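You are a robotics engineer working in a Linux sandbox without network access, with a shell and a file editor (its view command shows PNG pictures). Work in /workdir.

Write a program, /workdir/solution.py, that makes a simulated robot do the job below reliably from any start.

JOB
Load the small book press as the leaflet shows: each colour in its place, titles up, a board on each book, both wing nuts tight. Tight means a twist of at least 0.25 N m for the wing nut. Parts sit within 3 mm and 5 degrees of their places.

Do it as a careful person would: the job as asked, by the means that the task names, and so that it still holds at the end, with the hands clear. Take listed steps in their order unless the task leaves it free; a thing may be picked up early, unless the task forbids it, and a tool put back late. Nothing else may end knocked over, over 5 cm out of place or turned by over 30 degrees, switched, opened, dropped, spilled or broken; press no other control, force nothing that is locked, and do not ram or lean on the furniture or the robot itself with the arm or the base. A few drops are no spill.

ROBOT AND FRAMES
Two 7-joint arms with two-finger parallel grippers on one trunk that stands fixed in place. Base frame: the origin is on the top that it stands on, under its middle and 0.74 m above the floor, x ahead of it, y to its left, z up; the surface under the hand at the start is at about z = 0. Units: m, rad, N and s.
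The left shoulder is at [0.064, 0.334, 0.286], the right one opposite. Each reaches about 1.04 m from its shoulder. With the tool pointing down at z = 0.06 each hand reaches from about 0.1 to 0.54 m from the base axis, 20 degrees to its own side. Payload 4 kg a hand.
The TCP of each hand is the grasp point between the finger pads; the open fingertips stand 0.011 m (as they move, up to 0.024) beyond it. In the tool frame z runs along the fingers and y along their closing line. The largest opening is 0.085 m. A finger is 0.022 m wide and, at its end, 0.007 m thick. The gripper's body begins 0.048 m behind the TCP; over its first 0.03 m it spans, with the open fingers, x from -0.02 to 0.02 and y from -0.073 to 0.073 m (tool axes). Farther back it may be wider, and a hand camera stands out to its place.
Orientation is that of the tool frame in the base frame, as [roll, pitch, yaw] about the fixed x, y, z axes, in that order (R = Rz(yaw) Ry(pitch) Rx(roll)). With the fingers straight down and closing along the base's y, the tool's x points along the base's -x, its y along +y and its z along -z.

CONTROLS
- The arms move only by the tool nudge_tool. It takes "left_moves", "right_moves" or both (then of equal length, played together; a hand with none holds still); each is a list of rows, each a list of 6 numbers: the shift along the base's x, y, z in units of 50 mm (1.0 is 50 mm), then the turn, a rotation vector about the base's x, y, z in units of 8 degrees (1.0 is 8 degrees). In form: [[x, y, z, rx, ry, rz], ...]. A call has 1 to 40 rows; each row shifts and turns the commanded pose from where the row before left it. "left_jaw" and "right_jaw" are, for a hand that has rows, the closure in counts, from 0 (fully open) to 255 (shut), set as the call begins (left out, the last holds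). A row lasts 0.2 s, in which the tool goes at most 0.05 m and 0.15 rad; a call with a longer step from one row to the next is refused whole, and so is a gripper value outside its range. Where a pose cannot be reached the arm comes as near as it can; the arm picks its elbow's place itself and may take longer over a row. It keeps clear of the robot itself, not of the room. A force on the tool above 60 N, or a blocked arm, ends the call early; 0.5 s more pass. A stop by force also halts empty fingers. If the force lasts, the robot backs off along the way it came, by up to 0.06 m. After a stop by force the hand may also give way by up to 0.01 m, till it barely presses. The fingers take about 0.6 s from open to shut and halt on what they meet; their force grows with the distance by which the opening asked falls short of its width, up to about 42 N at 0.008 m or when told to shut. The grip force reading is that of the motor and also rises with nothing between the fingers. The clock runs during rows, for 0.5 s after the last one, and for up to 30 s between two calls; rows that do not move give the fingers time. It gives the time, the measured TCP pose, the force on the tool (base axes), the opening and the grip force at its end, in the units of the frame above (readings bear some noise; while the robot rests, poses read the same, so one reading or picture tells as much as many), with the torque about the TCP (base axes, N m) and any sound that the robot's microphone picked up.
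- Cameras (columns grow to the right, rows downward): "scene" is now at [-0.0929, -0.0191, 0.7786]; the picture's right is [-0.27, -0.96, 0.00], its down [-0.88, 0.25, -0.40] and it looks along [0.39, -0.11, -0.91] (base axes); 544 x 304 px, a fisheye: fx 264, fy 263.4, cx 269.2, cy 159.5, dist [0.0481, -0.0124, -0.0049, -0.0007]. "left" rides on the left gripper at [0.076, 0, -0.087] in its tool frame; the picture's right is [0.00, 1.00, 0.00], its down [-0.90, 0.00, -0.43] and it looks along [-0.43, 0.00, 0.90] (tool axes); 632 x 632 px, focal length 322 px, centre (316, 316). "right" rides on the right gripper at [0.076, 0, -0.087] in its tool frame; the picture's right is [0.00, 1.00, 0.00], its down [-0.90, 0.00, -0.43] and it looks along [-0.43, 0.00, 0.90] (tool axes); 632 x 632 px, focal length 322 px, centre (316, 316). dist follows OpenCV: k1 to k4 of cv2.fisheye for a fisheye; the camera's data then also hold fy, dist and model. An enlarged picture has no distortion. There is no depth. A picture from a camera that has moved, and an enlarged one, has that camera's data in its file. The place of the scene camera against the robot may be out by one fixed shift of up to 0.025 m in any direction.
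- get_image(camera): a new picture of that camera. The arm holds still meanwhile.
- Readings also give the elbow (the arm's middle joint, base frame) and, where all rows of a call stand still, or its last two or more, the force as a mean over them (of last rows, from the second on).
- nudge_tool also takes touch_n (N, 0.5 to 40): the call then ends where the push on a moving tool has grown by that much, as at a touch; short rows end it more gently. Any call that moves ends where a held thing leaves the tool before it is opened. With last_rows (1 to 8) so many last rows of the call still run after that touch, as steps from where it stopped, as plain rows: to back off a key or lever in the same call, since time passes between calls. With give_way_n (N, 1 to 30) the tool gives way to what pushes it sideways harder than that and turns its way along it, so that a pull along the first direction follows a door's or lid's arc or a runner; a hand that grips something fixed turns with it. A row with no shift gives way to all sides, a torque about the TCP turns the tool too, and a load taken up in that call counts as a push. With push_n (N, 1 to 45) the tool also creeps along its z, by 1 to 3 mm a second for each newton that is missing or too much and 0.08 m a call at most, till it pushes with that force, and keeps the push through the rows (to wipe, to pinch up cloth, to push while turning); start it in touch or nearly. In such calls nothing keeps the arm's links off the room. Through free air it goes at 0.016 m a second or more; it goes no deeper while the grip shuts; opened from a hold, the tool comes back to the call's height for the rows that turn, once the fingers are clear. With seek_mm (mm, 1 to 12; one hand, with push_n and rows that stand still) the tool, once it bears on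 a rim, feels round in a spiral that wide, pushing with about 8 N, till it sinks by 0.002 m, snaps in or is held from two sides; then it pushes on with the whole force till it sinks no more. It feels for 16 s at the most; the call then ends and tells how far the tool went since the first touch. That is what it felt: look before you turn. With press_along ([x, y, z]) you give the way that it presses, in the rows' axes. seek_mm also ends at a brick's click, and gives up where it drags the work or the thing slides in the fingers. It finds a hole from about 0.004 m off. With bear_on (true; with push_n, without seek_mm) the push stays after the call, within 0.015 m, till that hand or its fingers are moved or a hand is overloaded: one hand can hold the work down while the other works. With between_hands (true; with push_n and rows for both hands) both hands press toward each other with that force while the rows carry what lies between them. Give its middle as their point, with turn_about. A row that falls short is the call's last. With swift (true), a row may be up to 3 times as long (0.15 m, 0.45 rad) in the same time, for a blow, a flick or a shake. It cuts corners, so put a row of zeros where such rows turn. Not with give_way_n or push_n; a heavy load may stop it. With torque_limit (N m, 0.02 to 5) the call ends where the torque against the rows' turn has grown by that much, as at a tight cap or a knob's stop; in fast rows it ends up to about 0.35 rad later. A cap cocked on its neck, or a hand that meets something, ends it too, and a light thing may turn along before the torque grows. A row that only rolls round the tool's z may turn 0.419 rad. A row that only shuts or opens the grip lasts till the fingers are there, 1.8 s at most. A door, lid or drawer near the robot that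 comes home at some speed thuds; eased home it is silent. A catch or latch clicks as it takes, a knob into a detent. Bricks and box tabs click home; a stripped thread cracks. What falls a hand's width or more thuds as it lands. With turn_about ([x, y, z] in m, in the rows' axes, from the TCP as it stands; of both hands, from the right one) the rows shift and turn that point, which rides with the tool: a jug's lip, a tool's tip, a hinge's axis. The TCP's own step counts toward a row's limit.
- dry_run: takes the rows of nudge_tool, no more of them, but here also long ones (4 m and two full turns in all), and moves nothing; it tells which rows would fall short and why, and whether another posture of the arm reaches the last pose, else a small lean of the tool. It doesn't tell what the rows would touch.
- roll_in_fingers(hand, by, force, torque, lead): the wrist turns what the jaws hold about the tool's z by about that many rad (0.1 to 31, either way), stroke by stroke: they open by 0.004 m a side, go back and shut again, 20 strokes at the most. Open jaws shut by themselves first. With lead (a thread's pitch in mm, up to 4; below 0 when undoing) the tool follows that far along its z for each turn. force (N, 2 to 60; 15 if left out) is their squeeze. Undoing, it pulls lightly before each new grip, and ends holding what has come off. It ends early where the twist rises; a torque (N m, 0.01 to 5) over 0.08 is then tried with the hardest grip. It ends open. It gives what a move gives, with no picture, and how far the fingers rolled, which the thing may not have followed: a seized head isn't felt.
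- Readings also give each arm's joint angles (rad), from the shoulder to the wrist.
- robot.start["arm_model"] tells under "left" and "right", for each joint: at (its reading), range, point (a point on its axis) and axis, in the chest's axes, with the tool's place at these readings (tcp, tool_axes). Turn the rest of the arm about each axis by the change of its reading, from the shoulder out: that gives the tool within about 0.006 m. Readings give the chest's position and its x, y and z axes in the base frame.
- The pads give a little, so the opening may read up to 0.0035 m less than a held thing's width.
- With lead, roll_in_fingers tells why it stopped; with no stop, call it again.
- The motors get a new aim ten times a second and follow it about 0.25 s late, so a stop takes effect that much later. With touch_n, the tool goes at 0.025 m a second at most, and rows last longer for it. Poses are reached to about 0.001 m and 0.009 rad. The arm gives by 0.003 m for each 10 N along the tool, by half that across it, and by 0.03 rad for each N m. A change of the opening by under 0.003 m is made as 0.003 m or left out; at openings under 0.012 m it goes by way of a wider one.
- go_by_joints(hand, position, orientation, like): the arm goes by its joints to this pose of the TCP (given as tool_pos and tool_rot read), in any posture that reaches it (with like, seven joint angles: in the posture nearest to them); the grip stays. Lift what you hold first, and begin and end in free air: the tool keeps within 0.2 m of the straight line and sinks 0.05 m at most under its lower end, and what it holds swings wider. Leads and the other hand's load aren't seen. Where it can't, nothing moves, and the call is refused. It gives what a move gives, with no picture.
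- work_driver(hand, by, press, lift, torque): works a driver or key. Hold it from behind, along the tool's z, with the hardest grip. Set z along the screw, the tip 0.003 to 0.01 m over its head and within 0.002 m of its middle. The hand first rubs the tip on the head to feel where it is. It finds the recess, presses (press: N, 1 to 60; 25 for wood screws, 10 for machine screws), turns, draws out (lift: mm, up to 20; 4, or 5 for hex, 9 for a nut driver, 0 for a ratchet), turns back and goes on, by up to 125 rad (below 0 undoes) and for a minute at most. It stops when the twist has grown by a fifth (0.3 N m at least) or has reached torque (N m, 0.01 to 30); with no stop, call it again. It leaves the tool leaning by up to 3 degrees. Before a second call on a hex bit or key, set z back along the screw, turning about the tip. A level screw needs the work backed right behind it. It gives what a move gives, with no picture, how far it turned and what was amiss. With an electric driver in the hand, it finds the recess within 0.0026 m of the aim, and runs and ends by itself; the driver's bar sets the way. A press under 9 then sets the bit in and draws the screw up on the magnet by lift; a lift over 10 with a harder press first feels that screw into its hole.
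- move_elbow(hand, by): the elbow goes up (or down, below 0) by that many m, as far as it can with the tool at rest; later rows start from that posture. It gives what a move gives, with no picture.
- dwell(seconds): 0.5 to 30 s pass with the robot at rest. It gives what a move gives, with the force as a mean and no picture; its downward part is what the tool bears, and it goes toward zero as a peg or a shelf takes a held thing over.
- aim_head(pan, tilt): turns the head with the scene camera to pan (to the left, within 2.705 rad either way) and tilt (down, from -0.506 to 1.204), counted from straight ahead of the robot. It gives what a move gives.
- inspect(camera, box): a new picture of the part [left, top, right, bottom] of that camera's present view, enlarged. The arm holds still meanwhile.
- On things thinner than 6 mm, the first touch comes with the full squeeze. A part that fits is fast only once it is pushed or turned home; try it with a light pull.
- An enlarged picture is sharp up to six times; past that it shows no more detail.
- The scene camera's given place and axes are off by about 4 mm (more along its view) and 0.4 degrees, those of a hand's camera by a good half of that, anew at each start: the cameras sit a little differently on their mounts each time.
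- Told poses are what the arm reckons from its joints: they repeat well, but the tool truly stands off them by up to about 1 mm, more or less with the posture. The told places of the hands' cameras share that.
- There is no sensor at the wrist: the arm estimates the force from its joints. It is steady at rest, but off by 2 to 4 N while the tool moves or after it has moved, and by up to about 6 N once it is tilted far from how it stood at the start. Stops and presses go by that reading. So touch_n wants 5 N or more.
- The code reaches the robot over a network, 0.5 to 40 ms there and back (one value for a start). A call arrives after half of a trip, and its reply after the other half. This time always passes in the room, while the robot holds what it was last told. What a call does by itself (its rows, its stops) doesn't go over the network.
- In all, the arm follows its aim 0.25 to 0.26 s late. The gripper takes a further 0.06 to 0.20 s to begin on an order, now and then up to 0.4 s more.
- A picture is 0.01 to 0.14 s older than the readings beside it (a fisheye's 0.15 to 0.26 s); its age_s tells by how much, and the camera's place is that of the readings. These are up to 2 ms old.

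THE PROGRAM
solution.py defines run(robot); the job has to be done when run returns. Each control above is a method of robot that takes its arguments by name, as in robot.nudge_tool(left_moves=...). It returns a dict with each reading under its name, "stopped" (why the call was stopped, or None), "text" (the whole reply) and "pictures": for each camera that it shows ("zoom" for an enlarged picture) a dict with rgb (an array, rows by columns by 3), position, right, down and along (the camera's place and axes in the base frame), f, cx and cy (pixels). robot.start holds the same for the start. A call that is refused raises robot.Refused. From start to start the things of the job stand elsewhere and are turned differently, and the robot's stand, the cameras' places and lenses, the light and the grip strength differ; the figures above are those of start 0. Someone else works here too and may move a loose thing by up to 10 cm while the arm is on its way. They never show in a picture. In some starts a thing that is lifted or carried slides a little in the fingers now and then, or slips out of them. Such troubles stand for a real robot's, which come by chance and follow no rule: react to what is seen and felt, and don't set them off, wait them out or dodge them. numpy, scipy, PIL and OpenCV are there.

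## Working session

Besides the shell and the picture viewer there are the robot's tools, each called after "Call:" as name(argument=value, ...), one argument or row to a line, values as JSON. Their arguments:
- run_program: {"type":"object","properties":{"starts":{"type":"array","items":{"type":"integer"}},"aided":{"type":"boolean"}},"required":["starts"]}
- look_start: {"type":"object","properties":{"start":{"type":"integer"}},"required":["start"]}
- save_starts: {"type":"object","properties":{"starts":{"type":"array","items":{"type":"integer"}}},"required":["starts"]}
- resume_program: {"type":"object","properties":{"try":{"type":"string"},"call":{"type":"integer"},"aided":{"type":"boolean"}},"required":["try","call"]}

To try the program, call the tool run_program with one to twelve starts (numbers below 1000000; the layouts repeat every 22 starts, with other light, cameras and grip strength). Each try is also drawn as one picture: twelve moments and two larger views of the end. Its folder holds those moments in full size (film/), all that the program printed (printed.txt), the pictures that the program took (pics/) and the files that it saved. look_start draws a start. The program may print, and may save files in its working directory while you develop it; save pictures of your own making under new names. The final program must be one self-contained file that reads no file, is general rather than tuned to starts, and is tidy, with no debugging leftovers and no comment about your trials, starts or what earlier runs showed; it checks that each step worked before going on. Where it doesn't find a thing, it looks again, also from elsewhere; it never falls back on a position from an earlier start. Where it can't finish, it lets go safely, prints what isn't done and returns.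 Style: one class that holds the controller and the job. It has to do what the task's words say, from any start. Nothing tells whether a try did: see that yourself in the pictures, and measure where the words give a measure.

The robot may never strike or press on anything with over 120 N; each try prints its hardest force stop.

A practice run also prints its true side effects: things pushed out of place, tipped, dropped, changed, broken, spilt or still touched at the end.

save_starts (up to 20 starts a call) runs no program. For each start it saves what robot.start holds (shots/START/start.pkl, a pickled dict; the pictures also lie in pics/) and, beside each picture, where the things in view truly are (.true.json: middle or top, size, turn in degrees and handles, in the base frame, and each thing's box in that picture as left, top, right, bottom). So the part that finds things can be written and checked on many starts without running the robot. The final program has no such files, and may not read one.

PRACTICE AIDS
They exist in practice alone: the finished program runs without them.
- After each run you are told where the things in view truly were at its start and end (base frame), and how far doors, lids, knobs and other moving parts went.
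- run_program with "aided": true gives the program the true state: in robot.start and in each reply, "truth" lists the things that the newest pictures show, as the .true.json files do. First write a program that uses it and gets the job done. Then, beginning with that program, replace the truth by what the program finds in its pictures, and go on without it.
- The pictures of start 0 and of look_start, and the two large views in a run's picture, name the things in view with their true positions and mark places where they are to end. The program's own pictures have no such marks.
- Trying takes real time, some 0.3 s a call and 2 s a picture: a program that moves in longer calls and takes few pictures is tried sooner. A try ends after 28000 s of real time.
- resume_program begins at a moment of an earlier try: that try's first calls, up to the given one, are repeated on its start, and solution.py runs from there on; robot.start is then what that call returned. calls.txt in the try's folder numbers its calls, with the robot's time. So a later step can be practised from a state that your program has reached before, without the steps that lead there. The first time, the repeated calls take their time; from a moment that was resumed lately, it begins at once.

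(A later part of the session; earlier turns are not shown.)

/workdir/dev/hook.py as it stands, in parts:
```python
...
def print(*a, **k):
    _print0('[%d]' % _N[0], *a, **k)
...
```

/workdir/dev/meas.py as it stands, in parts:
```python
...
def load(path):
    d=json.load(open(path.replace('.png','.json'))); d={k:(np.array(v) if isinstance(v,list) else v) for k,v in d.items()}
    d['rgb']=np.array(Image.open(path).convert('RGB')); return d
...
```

Call:
run_program(
  starts=[2,5,8],
  aided=true,
)

```text
start 2: the program ran to its end; ended at 367 s after 221 calls; force stops 0; side effects: none; picture: runs/015_start2/film.png
truly, at the start (base frame, m): small book press middle [0.334, -0.116, 0.066], turned 149.0 degrees; miniature book middle [0.365, 0.163, 0.011], turned -88.0 degrees; pressing board middle [0.271, -0.335, 0.009], turned -92.0 degrees; miniature book middle [0.267, 0.246, 0.011], turned -93.0 degrees; pressing board middle [0.27, -0.417, 0.009], turned -89.0 degrees; miniature book middle [0.266, 0.082, 0.011], turned -89.0 degrees; pressing board middle [0.27, -0.499, 0.009], turned -87.0 degrees; miniature book middle [0.364, 0.081, 0.011], turned -88.0 degrees; pressing board middle [0.369, -0.336, 0.009], turned -92.0 degrees; miniature book middle [0.267, 0.164, 0.011], turned -93.0 degrees; pressing board middle [0.368, -0.418, 0.009], turned -89.0 degrees; miniature book middle [0.365, 0.245, 0.011], turned -89.0 degrees; pressing board middle [0.368, -0.5, 0.009], turned -87.0 degrees; press beam middle [0.451, -0.418, 0.013], turned -90.0 degrees; steel collar middle [0.445, 0.188, 0.009], turned -90.0 degrees; steel collar middle [0.444, 0.138, 0.009], turned -90.0 degrees
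truly, at the end (base frame, m): small book press middle [0.334, -0.116, 0.066], turned 149.0 degrees; miniature book middle [0.371, -0.139, 0.029], turned 148.0 degrees; pressing board middle [0.371, -0.138, 0.086], turned -31.0 degrees; miniature book middle [0.299, -0.095, 0.029], turned 148.0 degrees; pressing board middle [0.372, -0.138, 0.063], turned -31.0 degrees; miniature book middle [0.37, -0.139, 0.052], turned 148.0 degrees; pressing board middle [0.298, -0.095, 0.063], turned -31.0 degrees; miniature book middle [0.299, -0.094, 0.052], turned 149.0 degrees; pressing board middle [0.381, -0.27, 0.012], turned 148.0 degrees; miniature book middle [0.371, -0.138, 0.075], turned 149.0 degrees; pressing board middle [0.372, -0.138, 0.04], turned -32.0 degrees; miniature book middle [0.299, -0.096, 0.075], turned 149.0 degrees; pressing board middle [0.299, -0.095, 0.04], turned -31.0 degrees; press beam middle [0.452, -0.418, 0.013], turned -90.0 degrees; steel collar middle [0.445, 0.188, 0.009], turned -90.0 degrees; steel collar middle [0.444, 0.138, 0.009], turned -90.0 degrees
[24] board:0.87 board:0.81 black:0.80 board:0.74 board:0.69 green:0.68 board:0.68 beam:0.67 blue:0.67 board:0.67 purple:0.67 red:0.63 nut:0.58 yellow:0.57 nut:0.54 collar:0.51 board:0.39 collar:0.38 green:0.31 green:0.29 blue:0.27 board:0.26 board:0.25 blue:0.24 collar:0.21 board:0.21 green:0.20 yellow:0.20 green:0.19 collar:0.19 beam:0.19 board:0.17 green:0.17 beam:0.17 board:0.17 nut:0.17 collar:0.17 blue:0.16 green:0.15 green:0.14 collar:0.13 collar:0.13 board:0.12 green:0.12
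[38] red short 3.7 err [-0.6 -0.1  0.8] -0.1 sup 0.90 0.97
[51] blue short 3.2 err [-0.7  0.1  0.5] -0.2 sup 0.87 0.74
[66] board short 2.3 err [ 0.4 -1.7 -0. ] -0.1 sup 0.84 1.00
[70] the fingers met something on the way to the board
[88] board short 2.7 err [-0.8 -0.9  0.3] -0.1 sup 0.81 0.89
[104] green short 3.5 err [0.2 0.8 0.7] -0.4 sup 0.81 0.94
[118] yellow short 2.8 err [ 0.5 -0.3  0.6] 0.4 sup 0.89 0.89
[132] board short 2.6 err [-0.6 -0.2  0.1] -0.2 sup 0.83 0.85
[145] board short 3.8 err [ 0.3 -0.3  0.3] -0.0 sup 0.84 0.83
[159] purple short 2.8 err [-0.6  0.   0.6] 0.2 sup 0.94 0.94
[172] black short 3.1 err [-1.2  1.   0.2] 0.3 sup 0.97 0.95
[187] board short 2.5 err [ 0.3 -1.2 -0.1] 0.4 sup 0.88 0.95
[193]   #193 stopped: stopped in row 6 (right hand): the held thing left the tool; the commanded pose is now the measured one
[193] the right hand did not get to its aim (stopped in row 6 (right hand): the held thing left the tool; the commanded pose is now the measured one)
[200] the board is not where it was seen
[207] the board is not where it was seen
[214] the board is not where it was seen
[221] the board is not where it was seen
calls 221 cpu 17

start 5: the program ran to its end; ended at 683 s after 355 calls; force stops 1, the hardest at 60 N; side effects: none; picture: runs/015_start5/film.png
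truly, at the start (base frame, m): small book press middle [0.357, -0.136, 0.066], turned 176.0 degrees; miniature book middle [0.37, 0.12, 0.011], turned -88.0 degrees; pressing board middle [0.269, -0.375, 0.009], turned -92.0 degrees; miniature book middle [0.272, 0.202, 0.011], turned -93.0 degrees; pressing board middle [0.268, -0.457, 0.009], turned -89.0 degrees; miniature book middle [0.272, 0.038, 0.011], turned -89.0 degrees; pressing board middle [0.268, -0.539, 0.009], turned -87.0 degrees; miniature book middle [0.37, 0.038, 0.011], turned -88.0 degrees; pressing board middle [0.367, -0.375, 0.009], turned -92.0 degrees; miniature book middle [0.272, 0.12, 0.011], turned -93.0 degrees; pressing board middle [0.366, -0.457, 0.009], turned -89.0 degrees; miniature book middle [0.37, 0.202, 0.011], turned -89.0 degrees; pressing board middle [0.366, -0.539, 0.009], turned -87.0 degrees; press beam middle [0.449, -0.458, 0.013], turned -90.0 degrees; steel collar middle [0.45, 0.145, 0.009], turned -90.0 degrees; steel collar middle [0.45, 0.095, 0.009], turned -90.0 degrees
truly, at the end (base frame, m): small book press middle [0.357, -0.136, 0.066], turned 176.0 degrees; miniature book middle [0.398, -0.138, 0.029], turned 176.0 degrees; pressing board middle [0.316, -0.133, 0.063], turned -4.0 degrees; miniature book middle [0.316, -0.132, 0.029], turned 175.0 degrees; pressing board middle [0.4, -0.138, 0.086], turned -4.0 degrees; pressing board middle [0.315, -0.133, 0.086], turned -5.0 degrees; miniature book middle [0.316, -0.133, 0.052], turned 175.0 degrees; pressing board middle [0.316, -0.132, 0.04], turned -4.0 degrees; miniature book middle [0.316, -0.132, 0.075], turned 175.0 degrees; press beam middle [0.357, -0.135, 0.1], turned -4.0 degrees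; steel collar middle [0.256, -0.129, 0.113], turned -124.0 degrees; wing nut middle [0.459, -0.143, 0.131], turned -60.0 degrees; wing nut middle [0.459, -0.142, 0.151], turned 115.0 degrees; yellow tub middle [0.26, -0.692, 0.023], turned -90.0 degrees; book tray middle [0.355, 0.12, 0.005], turned -90.0 degrees; orange t-shirt middle [0.241, 0.333, 0.041], its own corners (two of the hem, then the upper outer ends) [[0.24, 0.323, 0.043], [0.248, 0.326, 0.005], [0.26, 0.393, 0.005], [0.298, 0.291, 0.005]], the middle of its top edge [0.302, 0.338, 0.006], 17% lying open
rt 1.7 err [-0.1 -1.  -0.1] 0.1 sup 0.89 0.90
[94] green short 2.8 err [ 0.5  0.  -0.1] -0.6 sup 0.79 0.99
[107] yellow short 2.9 err [-0.5  0.3  0.7] -0.1 sup 0.84 0.94
[121] board short 2.7 err [-0.1 -0.6  0.5] -0.1 sup 0.85 0.99
[134] board short 2.1 err [-0.6 -0.2 -0.6] 0.2 sup 0.89 0.84
[150] purple short 2.2 err [-0.   0.2  0.1] 0.1 sup 0.82 0.94
[163] black short 2.9 err [-0.  -0.2  0.2] -0.2 sup 0.81 0.92
[177] board short 2.5 err [-0.2 -0.3  0. ] 0.4 sup 0.96 0.98
[190] board short 5.9 err [ 0.6  0.4 -0.2] -0.4 sup 0.93 0.82
[205] beam tip short -0.7 [3.4, 0.7, 0.2]
[207] beam seat short 3.0 [1.1, 2.4, 3.6]
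[219] collar tip short -0.2 [-0.2, -0.4, 0.0]
[221] collar seat short 1.7 [-0.7, 0.4, 2.5]
[232] collar tip short -0.5 [0.1, -0.1, 1.6]
[234] collar seat short 1.7 [-0.1, -0.5, 4.6]
[246] nut tip short -1.3 [-0.8, 0.6, -0.8]
[247] catch 0.003718329979539331
[251] turned 1.0 True [-3.5, 2.4, 0.1] [0.09, -0.14, 0.03] 151.6
[255] turned 2.0 True [-4.0, 6.5, 2.4] [0.18, 0.16, 0.09] 151.5
[259] turned 3.0 True [-4.5, 13.8, 5.5] [0.25, 0.24, -0.03] 150.8
[261] the left hand did not get to its aim (out of reach)
[275] nut tip short 19.0 [1.0, 0.3, 1.0]
[276] catch 0.02400436574238235
[280] turned 1.0 True [-3.9, -0.1, 4.3] [0.27, -0.1, 0.17] 171.6
[284] turned 2.0 True [-0.9, -1.2, 3.8] [0.26, -0.12, -0.03] 171.1
[288] turned 3.0 True [0.8, -2.2, 1.4] [-0.16, -0.04, -0.02] 171.3
[292] turned 4.0 True [-0.6, -0.2, 4.8] [0.01, 0.32, -0.11] 170.7
[296] turned 5.0 True [2.6, 0.2, 2.8] [-0.22, 0.16, -0.1] 169.5
[300] turned 6.0 True [-0.3, 1.1, 3.4] [-0.14, 0.11, 0.17] 168.5
[304] turned 7.0 True [0.1, -1.1, 3.3] [-0.02, 0.08, 0.07] 167.0
[308] turned 8.0 True [-5.6, 0.2, 3.7] [0.1, -0.1, 0.11] 168.9
[312] turned 9.0 True [0.0, 0.8, 2.2] [0.13, 0.03, 0.0] 165.3
[316] turned 10.0 True [0.9, -1.7, 5.4] [0.0, 0.1, -0.1] 166.7
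[320] turned 11.0 True [3.1, -4.5, 2.1] [0.18, 0.26, 0.13] 165.1
[328] the fingers met something on the way to the nut
[335] the nut is not where it was seen
[342] the nut is not where it was seen
[348]   #348 stopped: stopped in row 16 (right hand): the force on the tool passed its limit at 60 N (the readings are from after the stop); the commanded pose is now the measured one
[348] the right hand did not get to its aim (stopped in row 16 (right hand): the force on the tool passed its limit at 60 N (the readings are from after the stop); the commanded pose is now the measured one)
[355] the nut is not where it was seen
calls 355 cpu 11

start 8: the program ran to its end; ended at 756 s after 385 calls; force stops 3, the hardest at 91 N; side effects: none; picture: runs/015_start8/film.png
truly, at the start (base frame, m): small book press middle [0.364, -0.134, 0.066], turned -92.0 degrees; miniature book middle [0.37, 0.17, 0.011], turned -88.0 degrees; pressing board middle [0.272, -0.328, 0.009], turned -92.0 degrees; miniature book middle [0.272, 0.252, 0.011], turned -93.0 degrees; pressing board middle [0.272, -0.41, 0.009], turned -89.0 degrees; miniature book middle [0.272, 0.088, 0.011], turned -89.0 degrees; pressing board middle [0.272, -0.492, 0.009], turned -87.0 degrees; miniature book middle [0.37, 0.088, 0.011], turned -88.0 degrees; pressing board middle [0.37, -0.328, 0.009], turned -92.0 degrees; miniature book middle [0.272, 0.17, 0.011], turned -93.0 degrees; pressing board middle [0.37, -0.41, 0.009], turned -89.0 degrees; miniature book middle [0.37, 0.252, 0.011], turned -89.0 degrees; pressing board middle [0.37, -0.492, 0.009], turned -87.0 degrees; press beam middle [0.453, -0.41, 0.013], turned -90.0 degrees; steel collar middle [0.45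, 0.195, 0.009], turned -90.0 degrees; steel collar middle [0.45, 0.145, 0.009], turned -90.0 degrees
truly, at the end (base frame, m): small book press middle [0.371, -0.135, 0.066], turned -96.0 degrees; miniature book middle [0.376, -0.095, 0.029], turned -97.0 degrees; pressing board middle [0.367, -0.176, 0.086], turned -97.0 degrees; miniature book middle [0.366, -0.178, 0.029], turned -96.0 degrees; pressing board middle [0.376, -0.093, 0.063], turned -97.0 degrees; miniature book middle [0.376, -0.095, 0.052], turned -97.0 degrees; pressing board middle [0.367, -0.176, 0.063], turned -97.0 degrees; miniature book middle [0.367, -0.177, 0.052], turned -96.0 degrees; pressing board middle [0.376, -0.093, 0.089], turned -96.0 degrees; miniature book middle [0.376, -0.094, 0.075], turned -97.0 degrees; pressing board middle [0.377, -0.093, 0.04], turned -96.0 degrees; miniature book middle [0.367, -0.177, 0.075], turned -97.0 degrees; pressing board middle [0.366, -0.176, 0.04], turned -96.0 degrees; press beam middle [0.37, -0.135, 0.107], turned 84.0 degrees; steel collar middle [0.359, -0.236, 0.131], turned -150.0 degrees; steel collar middle [0.382, -0.033, 0.11], turned -128.0 degrees
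161.1
[328] turned 4.0 True [-0.8, 2.0, 2.9] [0.03, -0.34, 0.28] 159.5
[332] turned 5.0 True [-0.1, 1.4, 4.0] [0.14, -0.24, 0.46] 161.0
[336]   #336 stopped: stopped in row 5 (left hand): the torque grew by the amount asked; the commanded pose is now the measured one
[336] turned 5.3 False [0.2, -2.0, 0.8] [0.22, -0.1, 0.79] 160.2
[337]   #337 stopped: stopped in row 2 (left hand): the torque grew by the amount asked; the commanded pose is now the measured one
[337] turned 5.3 False [0.6, 3.5, 8.1] [0.33, 0.0, 0.15] 163.7
[338] turned 6.3 True [-0.5, -1.6, 8.6] [0.1, -0.36, 0.23] 163.6
[342]   #342 stopped: stopped in row 2 (left hand): the torque grew by the amount asked; the commanded pose is now the measured one
[342] turned 6.3 False [1.0, 11.9, 5.8] [0.39, -0.26, 0.37] 154.9
[343] turned 7.3 True [-1.2, -3.0, 3.7] [-0.09, -0.18, 0.27] 156.2
[347]   #347 stopped: stopped in row 12 (left hand): the held thing left the tool; the commanded pose is now the measured one
[347] turned 8.3 False [-2.0, -1.5, 1.0] [0.07, -0.01, 0.15] 156.5
[351] turned 9.3 True [-2.2, -3.1, 3.4] [0.08, -0.33, 0.22] 158.3
[355] turned 10.3 True [-2.0, -1.2, 1.6] [0.05, 0.13, 0.24] 156.6
[359] turned 11.0 True [-0.2, 1.6, 2.3] [0.15, -0.32, 0.26] 156.1
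[364]   #364 stopped: stopped in row 11 (right hand): the force on the tool passed its limit at 67 N (the readings are from after the stop); the commanded pose is now the measured one
[364] the right hand did not get to its aim (stopped in row 11 (right hand): the force on the tool passed its limit at 67 N (the readings are from after the stop); the commanded pose is now the measured one)
[370]   #370 stopped: stopped in row 11 (right hand): the force on the tool passed its limit at 91 N (the readings are from after the stop); the commanded pose is now the measured one
[370] the right hand did not get to its aim (stopped in row 11 (right hand): the force on the tool passed its limit at 91 N (the readings are from after the stop); the commanded pose is now the measured one)
[376]   #376 stopped: stopped in row 11 (right hand): the force on the tool passed its limit at 79 N (the readings are from after the stop); the commanded pose is now the measured one
[376] the right hand did not get to its aim (stopped in row 11 (right hand): the force on the tool passed its limit at 79 N (the readings are from after the stop); the commanded pose is now the measured one)
[381] no way to grip the nut
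[385] no way to grip the nut
calls 385 cpu 11
```

```bash
cd /workdir && python3 dev/rep.py 015_start5 l 241 262 | cut -c1-190; python3 dev/rep.py 015_start8 l 236 275 | cut -c1-190; python3 - <<'E'
import pickle
for r,ns in(('015_start5',range(246,262)),('015_start8',range(250,275))):
    D=pickle.load(open(f'/workdir/runs/{r}/log.pkl','rb'))
    for e in D['log']:
        if e[0] in ns and 'left_joint angles' in e[3]:
            th=e[3].get('truth'); th=th['things'] if isinstance(th,dict) else th
            print(e[0],e[3]['left_joint angles'],[(t['name'][:6],t['centre'],t['yaw'],t['tilt']) for t in th if ('nut' in t['name'] and t['centre'][2]>0.1) or 'small' in t['name']])
E
```

```text
241 l 3 d [0. 0. 0.] [0. 0. 0.] {'left_jaw': 223} -> [450.7 204.4  31.4] [180.    0.3 -92.7] w20.7 F [0.9, 0.0, 0.8] T [-0.06, 0.24, 0.15] 
242 l 18 d [  11.6 -307.7  141.5] [ 0.   0.  -1.2] {} -> [ 462.  -103.8  172.6] [-179.8    0.   -94. ] w20.7 F [-0.3, -0.1, 0.0] T [0.01, 0.19, 0.04] 
243 inspect {'camera': 'left', 'box': [199, 227, 435, 463]} 
244 l 3 d [ -2.7 -40.1  -4.6] [ 0.   0.3 -3.1] {} -> [ 459.5 -143.6  167.7] [179.8   0.2 -97.2] w20.7 F [-0.1, -0.5, 0.7] T [0.16, 0.36, 0.05] 
245 l 2 d [-0.2 -0.3 -4.7] [-0.2 -0.1  0.1] {} -> [ 459.3 -143.9  163.2] [179.8   0.2 -97.2] w20.7 F [0.3, -0.9, 0.5] T [0.19, 0.28, 0.2] 
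246 l 11 d [-0.   0.  -9.2] [-0.2 -0.1  0.1] {'touch_n': 7} -> [ 459.1 -143.3  152.7] [-179.8    0.   -97.1] w20.7 F [-0.8, 0.6, -0.8] T [0.15, 0.2, 0.16] 
247 l 5 d [ 0.2 -0.6 -3.7] [0.  0.3 0. ] {'touch_n': 6} -> [ 459.2 -143.3  152.7] [180.   -0.2 -96.8] w20.7 F [-0.9, 1.0, 0.2] T [0.07, 0.15, 0.16] stopped in row 5 (left hand): the force on
248 l 3 d [0. 0. 0.] [0. 0. 0.] {'left_jaw': 81} -> [ 459.2 -143.3  152.7] [180.   -0.2 -96.8] w57.6 F [-0.2, 0.1, 1.0] T [0.03, 0.17, 0.11] 
249 l 24 d [0. 0. 0.] [ -0.2   0.4 180. ] {} -> [ 459.1 -143.6  152.5] [1.799e+02 1.000e-01 8.340e+01] w57.6 F [-1.3, 0.3, -0.8] T [-0.08, -0.12, 0.08] 
250 l 3 d [0. 0. 0.] [0. 0. 0.] {'left_jaw': 255} -> [ 459.1 -143.5  152.3] [1.799e+02 1.000e-01 8.330e+01] w20.7 F [-1.1, 0.2, -0.8] T [-0.07, -0.12, 0.07] 
251 l 12 d [ 0.   0.  -0.6] [   0.    0. -180.] {'torque_limit': 0.6} -> [ 459.  -142.   151.6] [-179.9    0.3  -97. ] w20.7 F [-3.5, 2.4, 0.1] T [0.09, -0.14, 0.03] 
252 l 3 d [0. 0. 0.] [0. 0. 0.] {'left_jaw': 81} -> [ 459.  -142.   151.5] [-179.8    0.3  -97.3] w57.6 F [-0.3, -0.1, 0.3] T [-0.19, -0.07, 0.02] 
253 l 24 d [ 0.2 -1.3  0.6] [-1.000e-01 -6.000e-01  1.802e+02] {} -> [ 459.  -145.8  152. ] [179.8  -0.3  83.8] w57.6 F [0.8, 0.8, -0.3] T [-0.09, 0.12, 0.1] 
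254 l 3 d [0. 0. 0.] [0. 0. 0.] {'left_jaw': 255} -> [ 458.8 -145.8  152. ] [179.8  -0.3  83.8] w20.7 F [-0.2, 1.1, -0.3] T [-0.07, 0.08, 0.12] 
255 l 12 d [ 0.   0.  -0.6] [   0.    0. -180.] {'torque_limit': 0.6} -> [ 459.2 -142.2  151.5] [179.9   0.4 -96.5] w20.4 F [-4.0, 6.5, 2.4] T [0.18, 0.16, 0.09] 
256 l 3 d [0. 0. 0.] [0. 0. 0.] {'left_jaw': 81} -> [ 459.2 -142.1  151.5] [179.9   0.4 -96.5] w58.5 F [-0.1, -0.9, -0.4] T [-0.06, 0.12, 0.07] 
257 l 24 d [ 0.  -1.2 -0.1] [  0.5  -0.6 178.9] {} -> [ 459.6 -148.1  150.8] [179.9  -0.3  82.5] w58.5 F [0.0, 0.2, 0.1] T [-0.2, -0.02, 0.04] 
258 l 3 d [0. 0. 0.] [0. 0. 0.] {'left_jaw': 255} -> [ 458.4 -147.9  150.7] [-179.9   -0.4   82.4] w20.4 F [-2.3, 1.4, 0.9] T [-0.13, 0.02, 0.02] 
259 l 12 d [ 0.   0.  -0.6] [   0.    0. -180.] {'torque_limit': 0.6} -> [ 459.7 -142.3  150.8] [179.6   0.2 -97.1] w20.4 F [-4.5, 13.8, 5.5] T [0.25, 0.24, -0.03] 
260 l 3 d [0. 0. 0.] [0. 0. 0.] {'left_jaw': 81} -> [ 459.7 -139.2  149.5] [179.5   0.7 -97.1] w58.5 F [1.1, 0.0, 0.9] T [0.06, 0.28, -0.04] 
261 l 24 d [-0.5 -4.1  1.3] [  1.4  -0.8 179.4] {} -> [ 459.2 -152.8  152. ] [-179.8   -1.2   82. ] w58.5 F [-0.3, -1.4, 0.1] T [0.05, 0.03, -0.01] 
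262 l 3 d [0. 0. 0.] [0. 0. 0.] {'left_jaw': 50} -> [ 459.2 -152.8  152. ] [-179.8   -1.2   82. ] w68.4 F [-0.5, -1.3, -0.1] T [0.04, 0.01, -0.01] 
236 l 5 d [ 0.  0. 70.] [ 0.  0. -0.] {} -> [ 361.2 -236.9  201.7] [-179.6    0.4  -62. ] w33.8 F [0.0, -1.7, -0.3] T [0.2, -0.13, 0.34] 
237 l 15 d [  89.9  320.4 -101.3] [ -0.5   0.3 -31.9] {'left_jaw': 163} -> [450.8  83.3  99.8] [-180.     0.   -93.8] w31.2 F [0.8, -1.1, 1.4] T [0.03, -0.01, 0.07] 
238 inspect {'camera': 'left', 'box': [245, 226, 391, 372]} 
239 l 3 d [  0.2   1.4 -36.5] [-0.  -0.   3.1] {} -> [450.9  84.8  63.1] [ 1.799e+02  1.000e-01 -9.090e+01] w31.2 F [-0.6, -1.8, 2.4] T [0.16, -0.27, 0.22] 
240 l 12 d [  0.1  -0.1 -32.4] [-0.1 -0.1  0.3] {'touch_n': 7} -> [450.8  84.2  31.8] [180.    0.  -90.4] w31.2 F [0.4, -1.1, 2.4] T [0.16, -0.14, 0.26] 
241 l 3 d [0. 0. 0.] [0. 0. 0.] {'left_jaw': 223} -> [450.9  84.2  31.8] [180.    0.  -90.4] w20.9 F [0.6, -1.0, 2.4] T [0.09, -0.13, 0.26] 
242 l 13 d [-81.7 -77.3 140.8] [ 0.  -0.  -1.3] {} -> [369.5   7.6 172.2] [-179.8   -0.2  -91.9] w20.9 F [-0.9, -2.6, 0.3] T [0.22, -0.19, 0.24] 
243 inspect {'camera': 'left', 'box': [201, 212, 439, 450]} 
244 l 3 d [ -2.2 -40.4  -4.5] [0.1 0.2 0.2] {} -> [367.2 -33.3 167.1] [ 1.799e+02 -1.000e-01 -9.150e+01] w20.9 F [-0.1, -0.3, -1.5] T [0.13, -0.12, 0.23] 
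245 l 2 d [ 0.1  0.5 -4.4] [ 0.1 -0.1 -0.2] {} -> [367.7 -32.7 163. ] [ 1.799e+02 -1.000e-01 -9.160e+01] w20.9 F [-1.2, -2.4, 1.5] T [0.41, -0.45, 0.25] 
246 l 2 d [-0.4 -0.1 -0.3] [ 0.1 -0.1 -0. ] {} -> [367.  -32.3 163. ] [ 1.80e+02 -1.00e-01 -9.16e+01] w20.9 F [0.6, -2.0, 1.0] T [0.23, -0.12, 0.21] 
247 l 2 d [ 0.3 -0.5 -0.3] [ 0.1 -0.  -0. ] {} -> [366.9 -33.6 162.6] [-179.8    0.3  -91.6] w20.9 F [-0.1, -1.5, 1.5] T [0.12, -0.23, 0.08] 
248 l 2 d [0.4 0.8 0.1] [-0.3  0.2 -0.1] {} -> [367.7 -32.5 162.6] [ 1.799e+02 -1.000e-01 -9.210e+01] w20.9 F [-0.4, -1.6, 1.4] T [0.2, -0.24, 0.13] 
249 l 2 d [-0.4 -0.3  0.1] [ 0.1 -0.1  0.5] {} -> [367.6 -32.5 162.4] [ 1.80e+02 -1.00e-01 -9.16e+01] w20.9 F [-0.4, -1.9, 1.0] T [0.22, -0.23, 0.21] 
250 l 10 d [-0.3 -0.3 -8.7] [ 0. -0. -0.] {'touch_n': 7} -> [367.1 -32.5 153.5] [ 1.799e+02 -1.000e-01 -9.160e+01] w20.9 F [-0.9, -1.4, 2.6] T [0.16, -0.22, 0.19] stopped in row 10 (left han
251 l 6 d [ 0.2 -0.3 -4.8] [ 0.  -0.1 -0. ] {'touch_n': 6} -> [367.1 -32.5 153.5] [ 1.799e+02 -1.000e-01 -9.160e+01] w20.9 F [-0.9, -1.5, 3.2] T [0.15, -0.26, 0.2] stopped in row 4 (left han
252 l 3 d [0. 0. 0.] [0. 0. 0.] {'left_jaw': 81} -> [367.1 -32.5 153.5] [ 1.799e+02 -1.000e-01 -9.160e+01] w58.1 F [-0.9, -1.3, 2.7] T [0.13, -0.27, 0.2] 
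253 l 24 d [0. 0. 0.] [1.0e-01 2.0e-01 1.8e+02] {} -> [367.1 -32.6 153.1] [-179.9   -0.3   88.6] w58.1 F [-0.2, -0.1, 1.0] T [-0.03, -0.11, 0.19] 
254 l 3 d [0. 0. 0.] [0. 0. 0.] {'left_jaw': 255} -> [367.1 -32.6 153.1] [-179.9   -0.3   88.6] w20.9 F [-0.1, -0.1, 0.8] T [-0.04, -0.08, 0.17] 
255 l 12 d [ 0.   0.  -0.6] [   0.    0. -180.] {'torque_limit': 0.6} -> [367.4 -31.8 152.3] [-179.9   -0.2  -91.7] w20.9 F [-0.9, -1.2, 0.7] T [0.22, -0.19, 0.23] 
256 l 3 d [0. 0. 0.] [0. 0. 0.] {'left_jaw': 81} -> [366.7 -32.7 151.7] [180.   -0.2 -91.7] w58.1 F [-1.0, -1.5, 1.5] T [0.26, -0.28, 0.22] 
257 l 24 d [0.4 0.2 1.2] [-1.000e-01  3.000e-01  1.796e+02] {} -> [367.5 -32.3 154.4] [179.9   0.2  88. ] w58.1 F [0.1, -0.8, 0.3] T [-0.03, -0.12, 0.22] 
258 l 3 d [0. 0. 0.] [0. 0. 0.] {'left_jaw': 255} -> [367.2 -32.3 154.5] [180.    0.2  88. ] w20.9 F [-0.4, -0.6, 0.8] T [-0.03, -0.05, 0.26] 
259 l 12 d [ 0.   0.  -0.6] [   0.    0. -180.] {'torque_limit': 0.6} -> [367.3 -31.9 154. ] [-179.9    0.   -91.8] w20.9 F [-0.9, -0.2, -0.4] T [0.07, -0.26, 0.18] 
260 l 3 d [0. 0. 0.] [0. 0. 0.] {'left_jaw': 81} -> [366.8 -32.8 153.9] [-179.9    0.   -91.8] w58.1 F [0.0, -0.7, -0.7] T [0.0, 0.0, 0.14] 
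261 l 24 d [ 0.3  0.3 -1.7] [-1.0e-01 -1.0e-01  1.8e+02] {} -> [367.  -33.  151.5] [180.    0.3  88.3] w58.1 F [-0.5, -2.1, 1.6] T [0.23, -0.21, 0.17] 
262 l 3 d [0. 0. 0.] [0. 0. 0.] {'left_jaw': 255} -> [367.2 -32.9 151.3] [180.    0.3  88.2] w20.9 F [0.2, -2.0, 2.1] T [0.19, -0.18, 0.23] 
263 l 12 d [ 0.   0.  -0.6] [   0.    0. -180.] {'torque_limit': 0.6} -> [367.6 -33.  150.7] [ 1.797e+02  1.000e-01 -9.190e+01] w20.5 F [-0.8, -0.6, 2.9] T [0.05, -0.11, 0.27] 
264 l 3 d [0. 0. 0.] [0. 0. 0.] {'left_jaw': 81} -> [367.6 -33.  150.7] [ 1.797e+02  1.000e-01 -9.190e+01] w57.8 F [0.5, -1.1, 0.7] T [0.06, -0.05, 0.31] 
265 l 24 d [-0.5  0.5  0.9] [  0.6   0.2 180.1] {} -> [367.9 -32.7 150.3] [-1.798e+02  1.000e-01  8.840e+01] w57.8 F [-1.1, -1.4, 0.9] T [0.24, -0.32, 0.18] 
266 l 3 d [0. 0. 0.] [0. 0. 0.] {'left_jaw': 255} -> [367.5 -32.7 150.3] [-1.798e+02  1.000e-01  8.830e+01] w20.5 F [-0.3, -0.7, 0.5] T [0.08, -0.16, 0.19] 
267 l 12 d [ 0.   0.  -0.6] [   0.    0. -180.] {'torque_limit': 0.6} -> [367.3 -32.  149.6] [-179.8    0.2  -91.9] w20.5 F [-3.4, 1.2, 3.7] T [0.15, -0.14, 0.18] 
268 l 3 d [0. 0. 0.] [0. 0. 0.] {'left_jaw': 81} -> [367.2 -32.  149.6] [-179.8    0.2  -92.1] w57.8 F [-0.6, -1.6, 1.7] T [0.11, -0.24, 0.21] 
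269 l 24 d [-0.1 -0.5  1.4] [-1.000e-01 -6.000e-01  1.804e+02] {} -> [367.8 -32.5 151.3] [-1.799e+02 -1.000e-01  8.890e+01] w57.8 F [-0.8, -2.0, 1.5] T [0.21, -0.22, 0.2] 
270 l 3 d [0. 0. 0.] [0. 0. 0.] {'left_jaw': 255} -> [367.4 -32.7 151.5] [-179.9    0.    88.8] w20.5 F [-0.3, -1.6, 1.6] T [0.12, -0.08, 0.15] 
271 l 12 d [ 0.   0.  -0.6] [   0.    0. -180.] {'torque_limit': 0.6} -> [367.3 -31.8 150.8] [-179.8    0.   -91.4] w20.5 F [-2.3, 2.4, 1.7] T [0.29, -0.2, 0.12] 
272 l 3 d [0. 0. 0.] [0. 0. 0.] {'left_jaw': 81} -> [367.2 -31.8 150.8] [-179.8    0.   -91.6] w57.8 F [0.8, -1.6, 0.0] T [0.11, -0.09, 0.09] 
273 l 24 d [-0.1 -0.7 -0.4] [ -0.3  -0.2 179.7] {} -> [367.3 -32.3 150.4] [ 1.799e+02 -1.000e-01  8.850e+01] w57.8 F [0.0, -0.1, 0.6] T [-0.09, -0.15, 0.26] 
274 l 3 d [0. 0. 0.] [0. 0. 0.] {'left_jaw': 255} -> [367.3 -32.2 150.3] [ 1.80e+02 -1.00e-01  8.85e+01] w20.5 F [-0.3, -0.3, 1.0] T [-0.07, -0.19, 0.23] 
275 l 12 d [ 0.   0.  -0.6] [   0.    0. -180.] {'torque_limit': 0.6} -> [367.5 -32.1 149.9] [-179.9   -0.2  -91.3] w20.5 F [-0.7, -1.2, 1.4] T [0.17, -0.11, 0.32] 
246 [0.85, 0.864, -0.045, 1.021, 0.038, 1.255, 0.805] [('small ', [0.357, -0.136, 0.066], 176.0, 0)]
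247 [0.846, 0.864, -0.047, 1.021, 0.035, 1.255, 0.801] [('small ', [0.357, -0.136, 0.066], 176.0, 0)]
248 [0.846, 0.864, -0.047, 1.021, 0.035, 1.255, 0.801] [('small ', [0.357, -0.136, 0.066], 176.0, 0)]
249 [1.134, 0.913, 0.632, 1.04, -0.503, 1.326, -2.037] [('small ', [0.357, -0.136, 0.066], 176.0, 0)]
250 [1.134, 0.913, 0.632, 1.04, -0.503, 1.326, -2.037] [('small ', [0.357, -0.136, 0.066], 176.0, 0)]
251 [0.527, 1.035, -0.934, 1.0, 0.778, 1.419, 0.41] [('small ', [0.357, -0.136, 0.066], 176.0, 0)]
252 [0.527, 1.033, -0.932, 1.002, 0.777, 1.417, 0.415] [('small ', [0.357, -0.136, 0.066], 176.0, 0)]
253 [0.761, 0.89, -0.271, 1.0, 0.225, 1.278, -2.463] [('small ', [0.357, -0.136, 0.066], 176.0, 0)]
254 [0.761, 0.89, -0.271, 1.002, 0.227, 1.276, -2.463] [('small ', [0.357, -0.136, 0.066], 176.0, 0)]
255 [0.497, 1.089, -1.082, 0.99, 0.904, 1.484, 0.353] [('small ', [0.357, -0.136, 0.066], 176.0, 0)]
256 [0.497, 1.089, -1.08, 0.991, 0.902, 1.484, 0.353] [('small ', [0.357, -0.136, 0.066], 176.0, 0)]
257 [0.682, 0.93, -0.483, 0.983, 0.401, 1.312, -2.534] [('small ', [0.357, -0.136, 0.066], 176.0, 0)]
258 [0.682, 0.932, -0.485, 0.983, 0.4, 1.314, -2.534] [('small ', [0.357, -0.136, 0.066], 176.0, 0)]
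259 [0.476, 1.129, -1.183, 0.988, 0.988, 1.525, 0.333] [('small ', [0.357, -0.137, 0.067], 176.0, 1)]
260 [0.476, 1.129, -1.176, 0.99, 0.984, 1.529, 0.335] [('small ', [0.357, -0.136, 0.066], 176.0, 0)]
261 [0.654, 0.976, -0.616, 0.934, 0.52, 1.377, -2.583] [('small ', [0.357, -0.136, 0.066], 176.0, 0)]
250 [1.059, 0.553, 0.297, 1.651, -0.192, 0.965, 0.904] [('small ', [0.364, -0.134, 0.066], -92.0, 0)]
251 [1.058, 0.553, 0.295, 1.651, -0.19, 0.965, 0.904] [('small ', [0.364, -0.134, 0.066], -92.0, 0)]
252 [1.058, 0.553, 0.295, 1.651, -0.19, 0.965, 0.904] [('small ', [0.364, -0.134, 0.066], -92.0, 0)]
253 [1.506, 0.761, 1.091, 1.662, -0.719, 1.182, -1.778] [('small ', [0.364, -0.134, 0.066], -92.0, 0)]
254 [1.504, 0.761, 1.091, 1.662, -0.719, 1.182, -1.778] [('small ', [0.364, -0.134, 0.066], -92.0, 0)]
255 [0.44, 0.654, -0.682, 1.63, 0.464, 1.023, 0.335] [('small ', [0.364, -0.134, 0.066], -92.0, 0)]
256 [0.442, 0.654, -0.681, 1.628, 0.464, 1.023, 0.333] [('small ', [0.364, -0.134, 0.066], -92.0, 0)]
257 [0.958, 0.543, 0.145, 1.649, -0.094, 0.953, -2.318] [('small ', [0.364, -0.134, 0.066], -92.0, 0)]
258 [0.958, 0.543, 0.143, 1.648, -0.094, 0.955, -2.316] [('small ', [0.364, -0.134, 0.066], -92.0, 0)]
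259 [0.391, 0.684, -0.777, 1.625, 0.536, 1.056, 0.276] [('small ', [0.364, -0.134, 0.066], -92.0, 0)]
260 [0.393, 0.684, -0.777, 1.623, 0.536, 1.058, 0.276] [('small ', [0.364, -0.134, 0.066], -92.0, 0)]
261 [0.906, 0.546, 0.065, 1.649, -0.045, 0.942, -2.365] [('small ', [0.364, -0.134, 0.066], -92.0, 0)]
262 [0.906, 0.548, 0.065, 1.649, -0.045, 0.942, -2.365] [('small ', [0.364, -0.134, 0.066], -92.0, 0)]
263 [0.363, 0.716, -0.834, 1.618, 0.581, 1.077, 0.243] [('small ', [0.364, -0.134, 0.066], -92.0, 0)]
264 [0.365, 0.716, -0.834, 1.618, 0.581, 1.077, 0.243] [('small ', [0.364, -0.134, 0.066], -92.0, 0)]
265 [0.859, 0.553, -0.005, 1.644, 0.0, 0.946, -2.405] [('small ', [0.364, -0.134, 0.066], -92.0, 0)]
266 [0.859, 0.553, -0.007, 1.644, 0.0, 0.946, -2.405] [('small ', [0.364, -0.134, 0.066], -92.0, 0)]
267 [0.253, 0.843, -1.11, 1.623, 0.806, 1.199, 0.059] [('small ', [0.364, -0.134, 0.066], -92.0, 0)]
268 [0.253, 0.843, -1.108, 1.623, 0.806, 1.197, 0.063] [('small ', [0.364, -0.134, 0.066], -92.0, 0)]
269 [0.66, 0.579, -0.314, 1.632, 0.206, 0.965, -2.597] [('small ', [0.364, -0.134, 0.066], -92.0, 0)]
270 [0.66, 0.578, -0.316, 1.634, 0.206, 0.965, -2.595] [('small ', [0.364, -0.134, 0.066], -92.0, 0)]
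271 [0.208, 0.927, -1.257, 1.623, 0.918, 1.288, -0.035] [('small ', [0.364, -0.134, 0.066], -92.0, 0)]
272 [0.208, 0.927, -1.257, 1.625, 0.918, 1.288, -0.031] [('small ', [0.364, -0.134, 0.066], -92.0, 0)]
273 [0.553, 0.609, -0.49, 1.632, 0.332, 0.984, -2.7] [('small ', [0.364, -0.134, 0.066], -92.0, 0)]
274 [0.553, 0.611, -0.49, 1.632, 0.332, 0.986, -2.698] [('small ', [0.364, -0.134, 0.066], -92.0, 0)]
```

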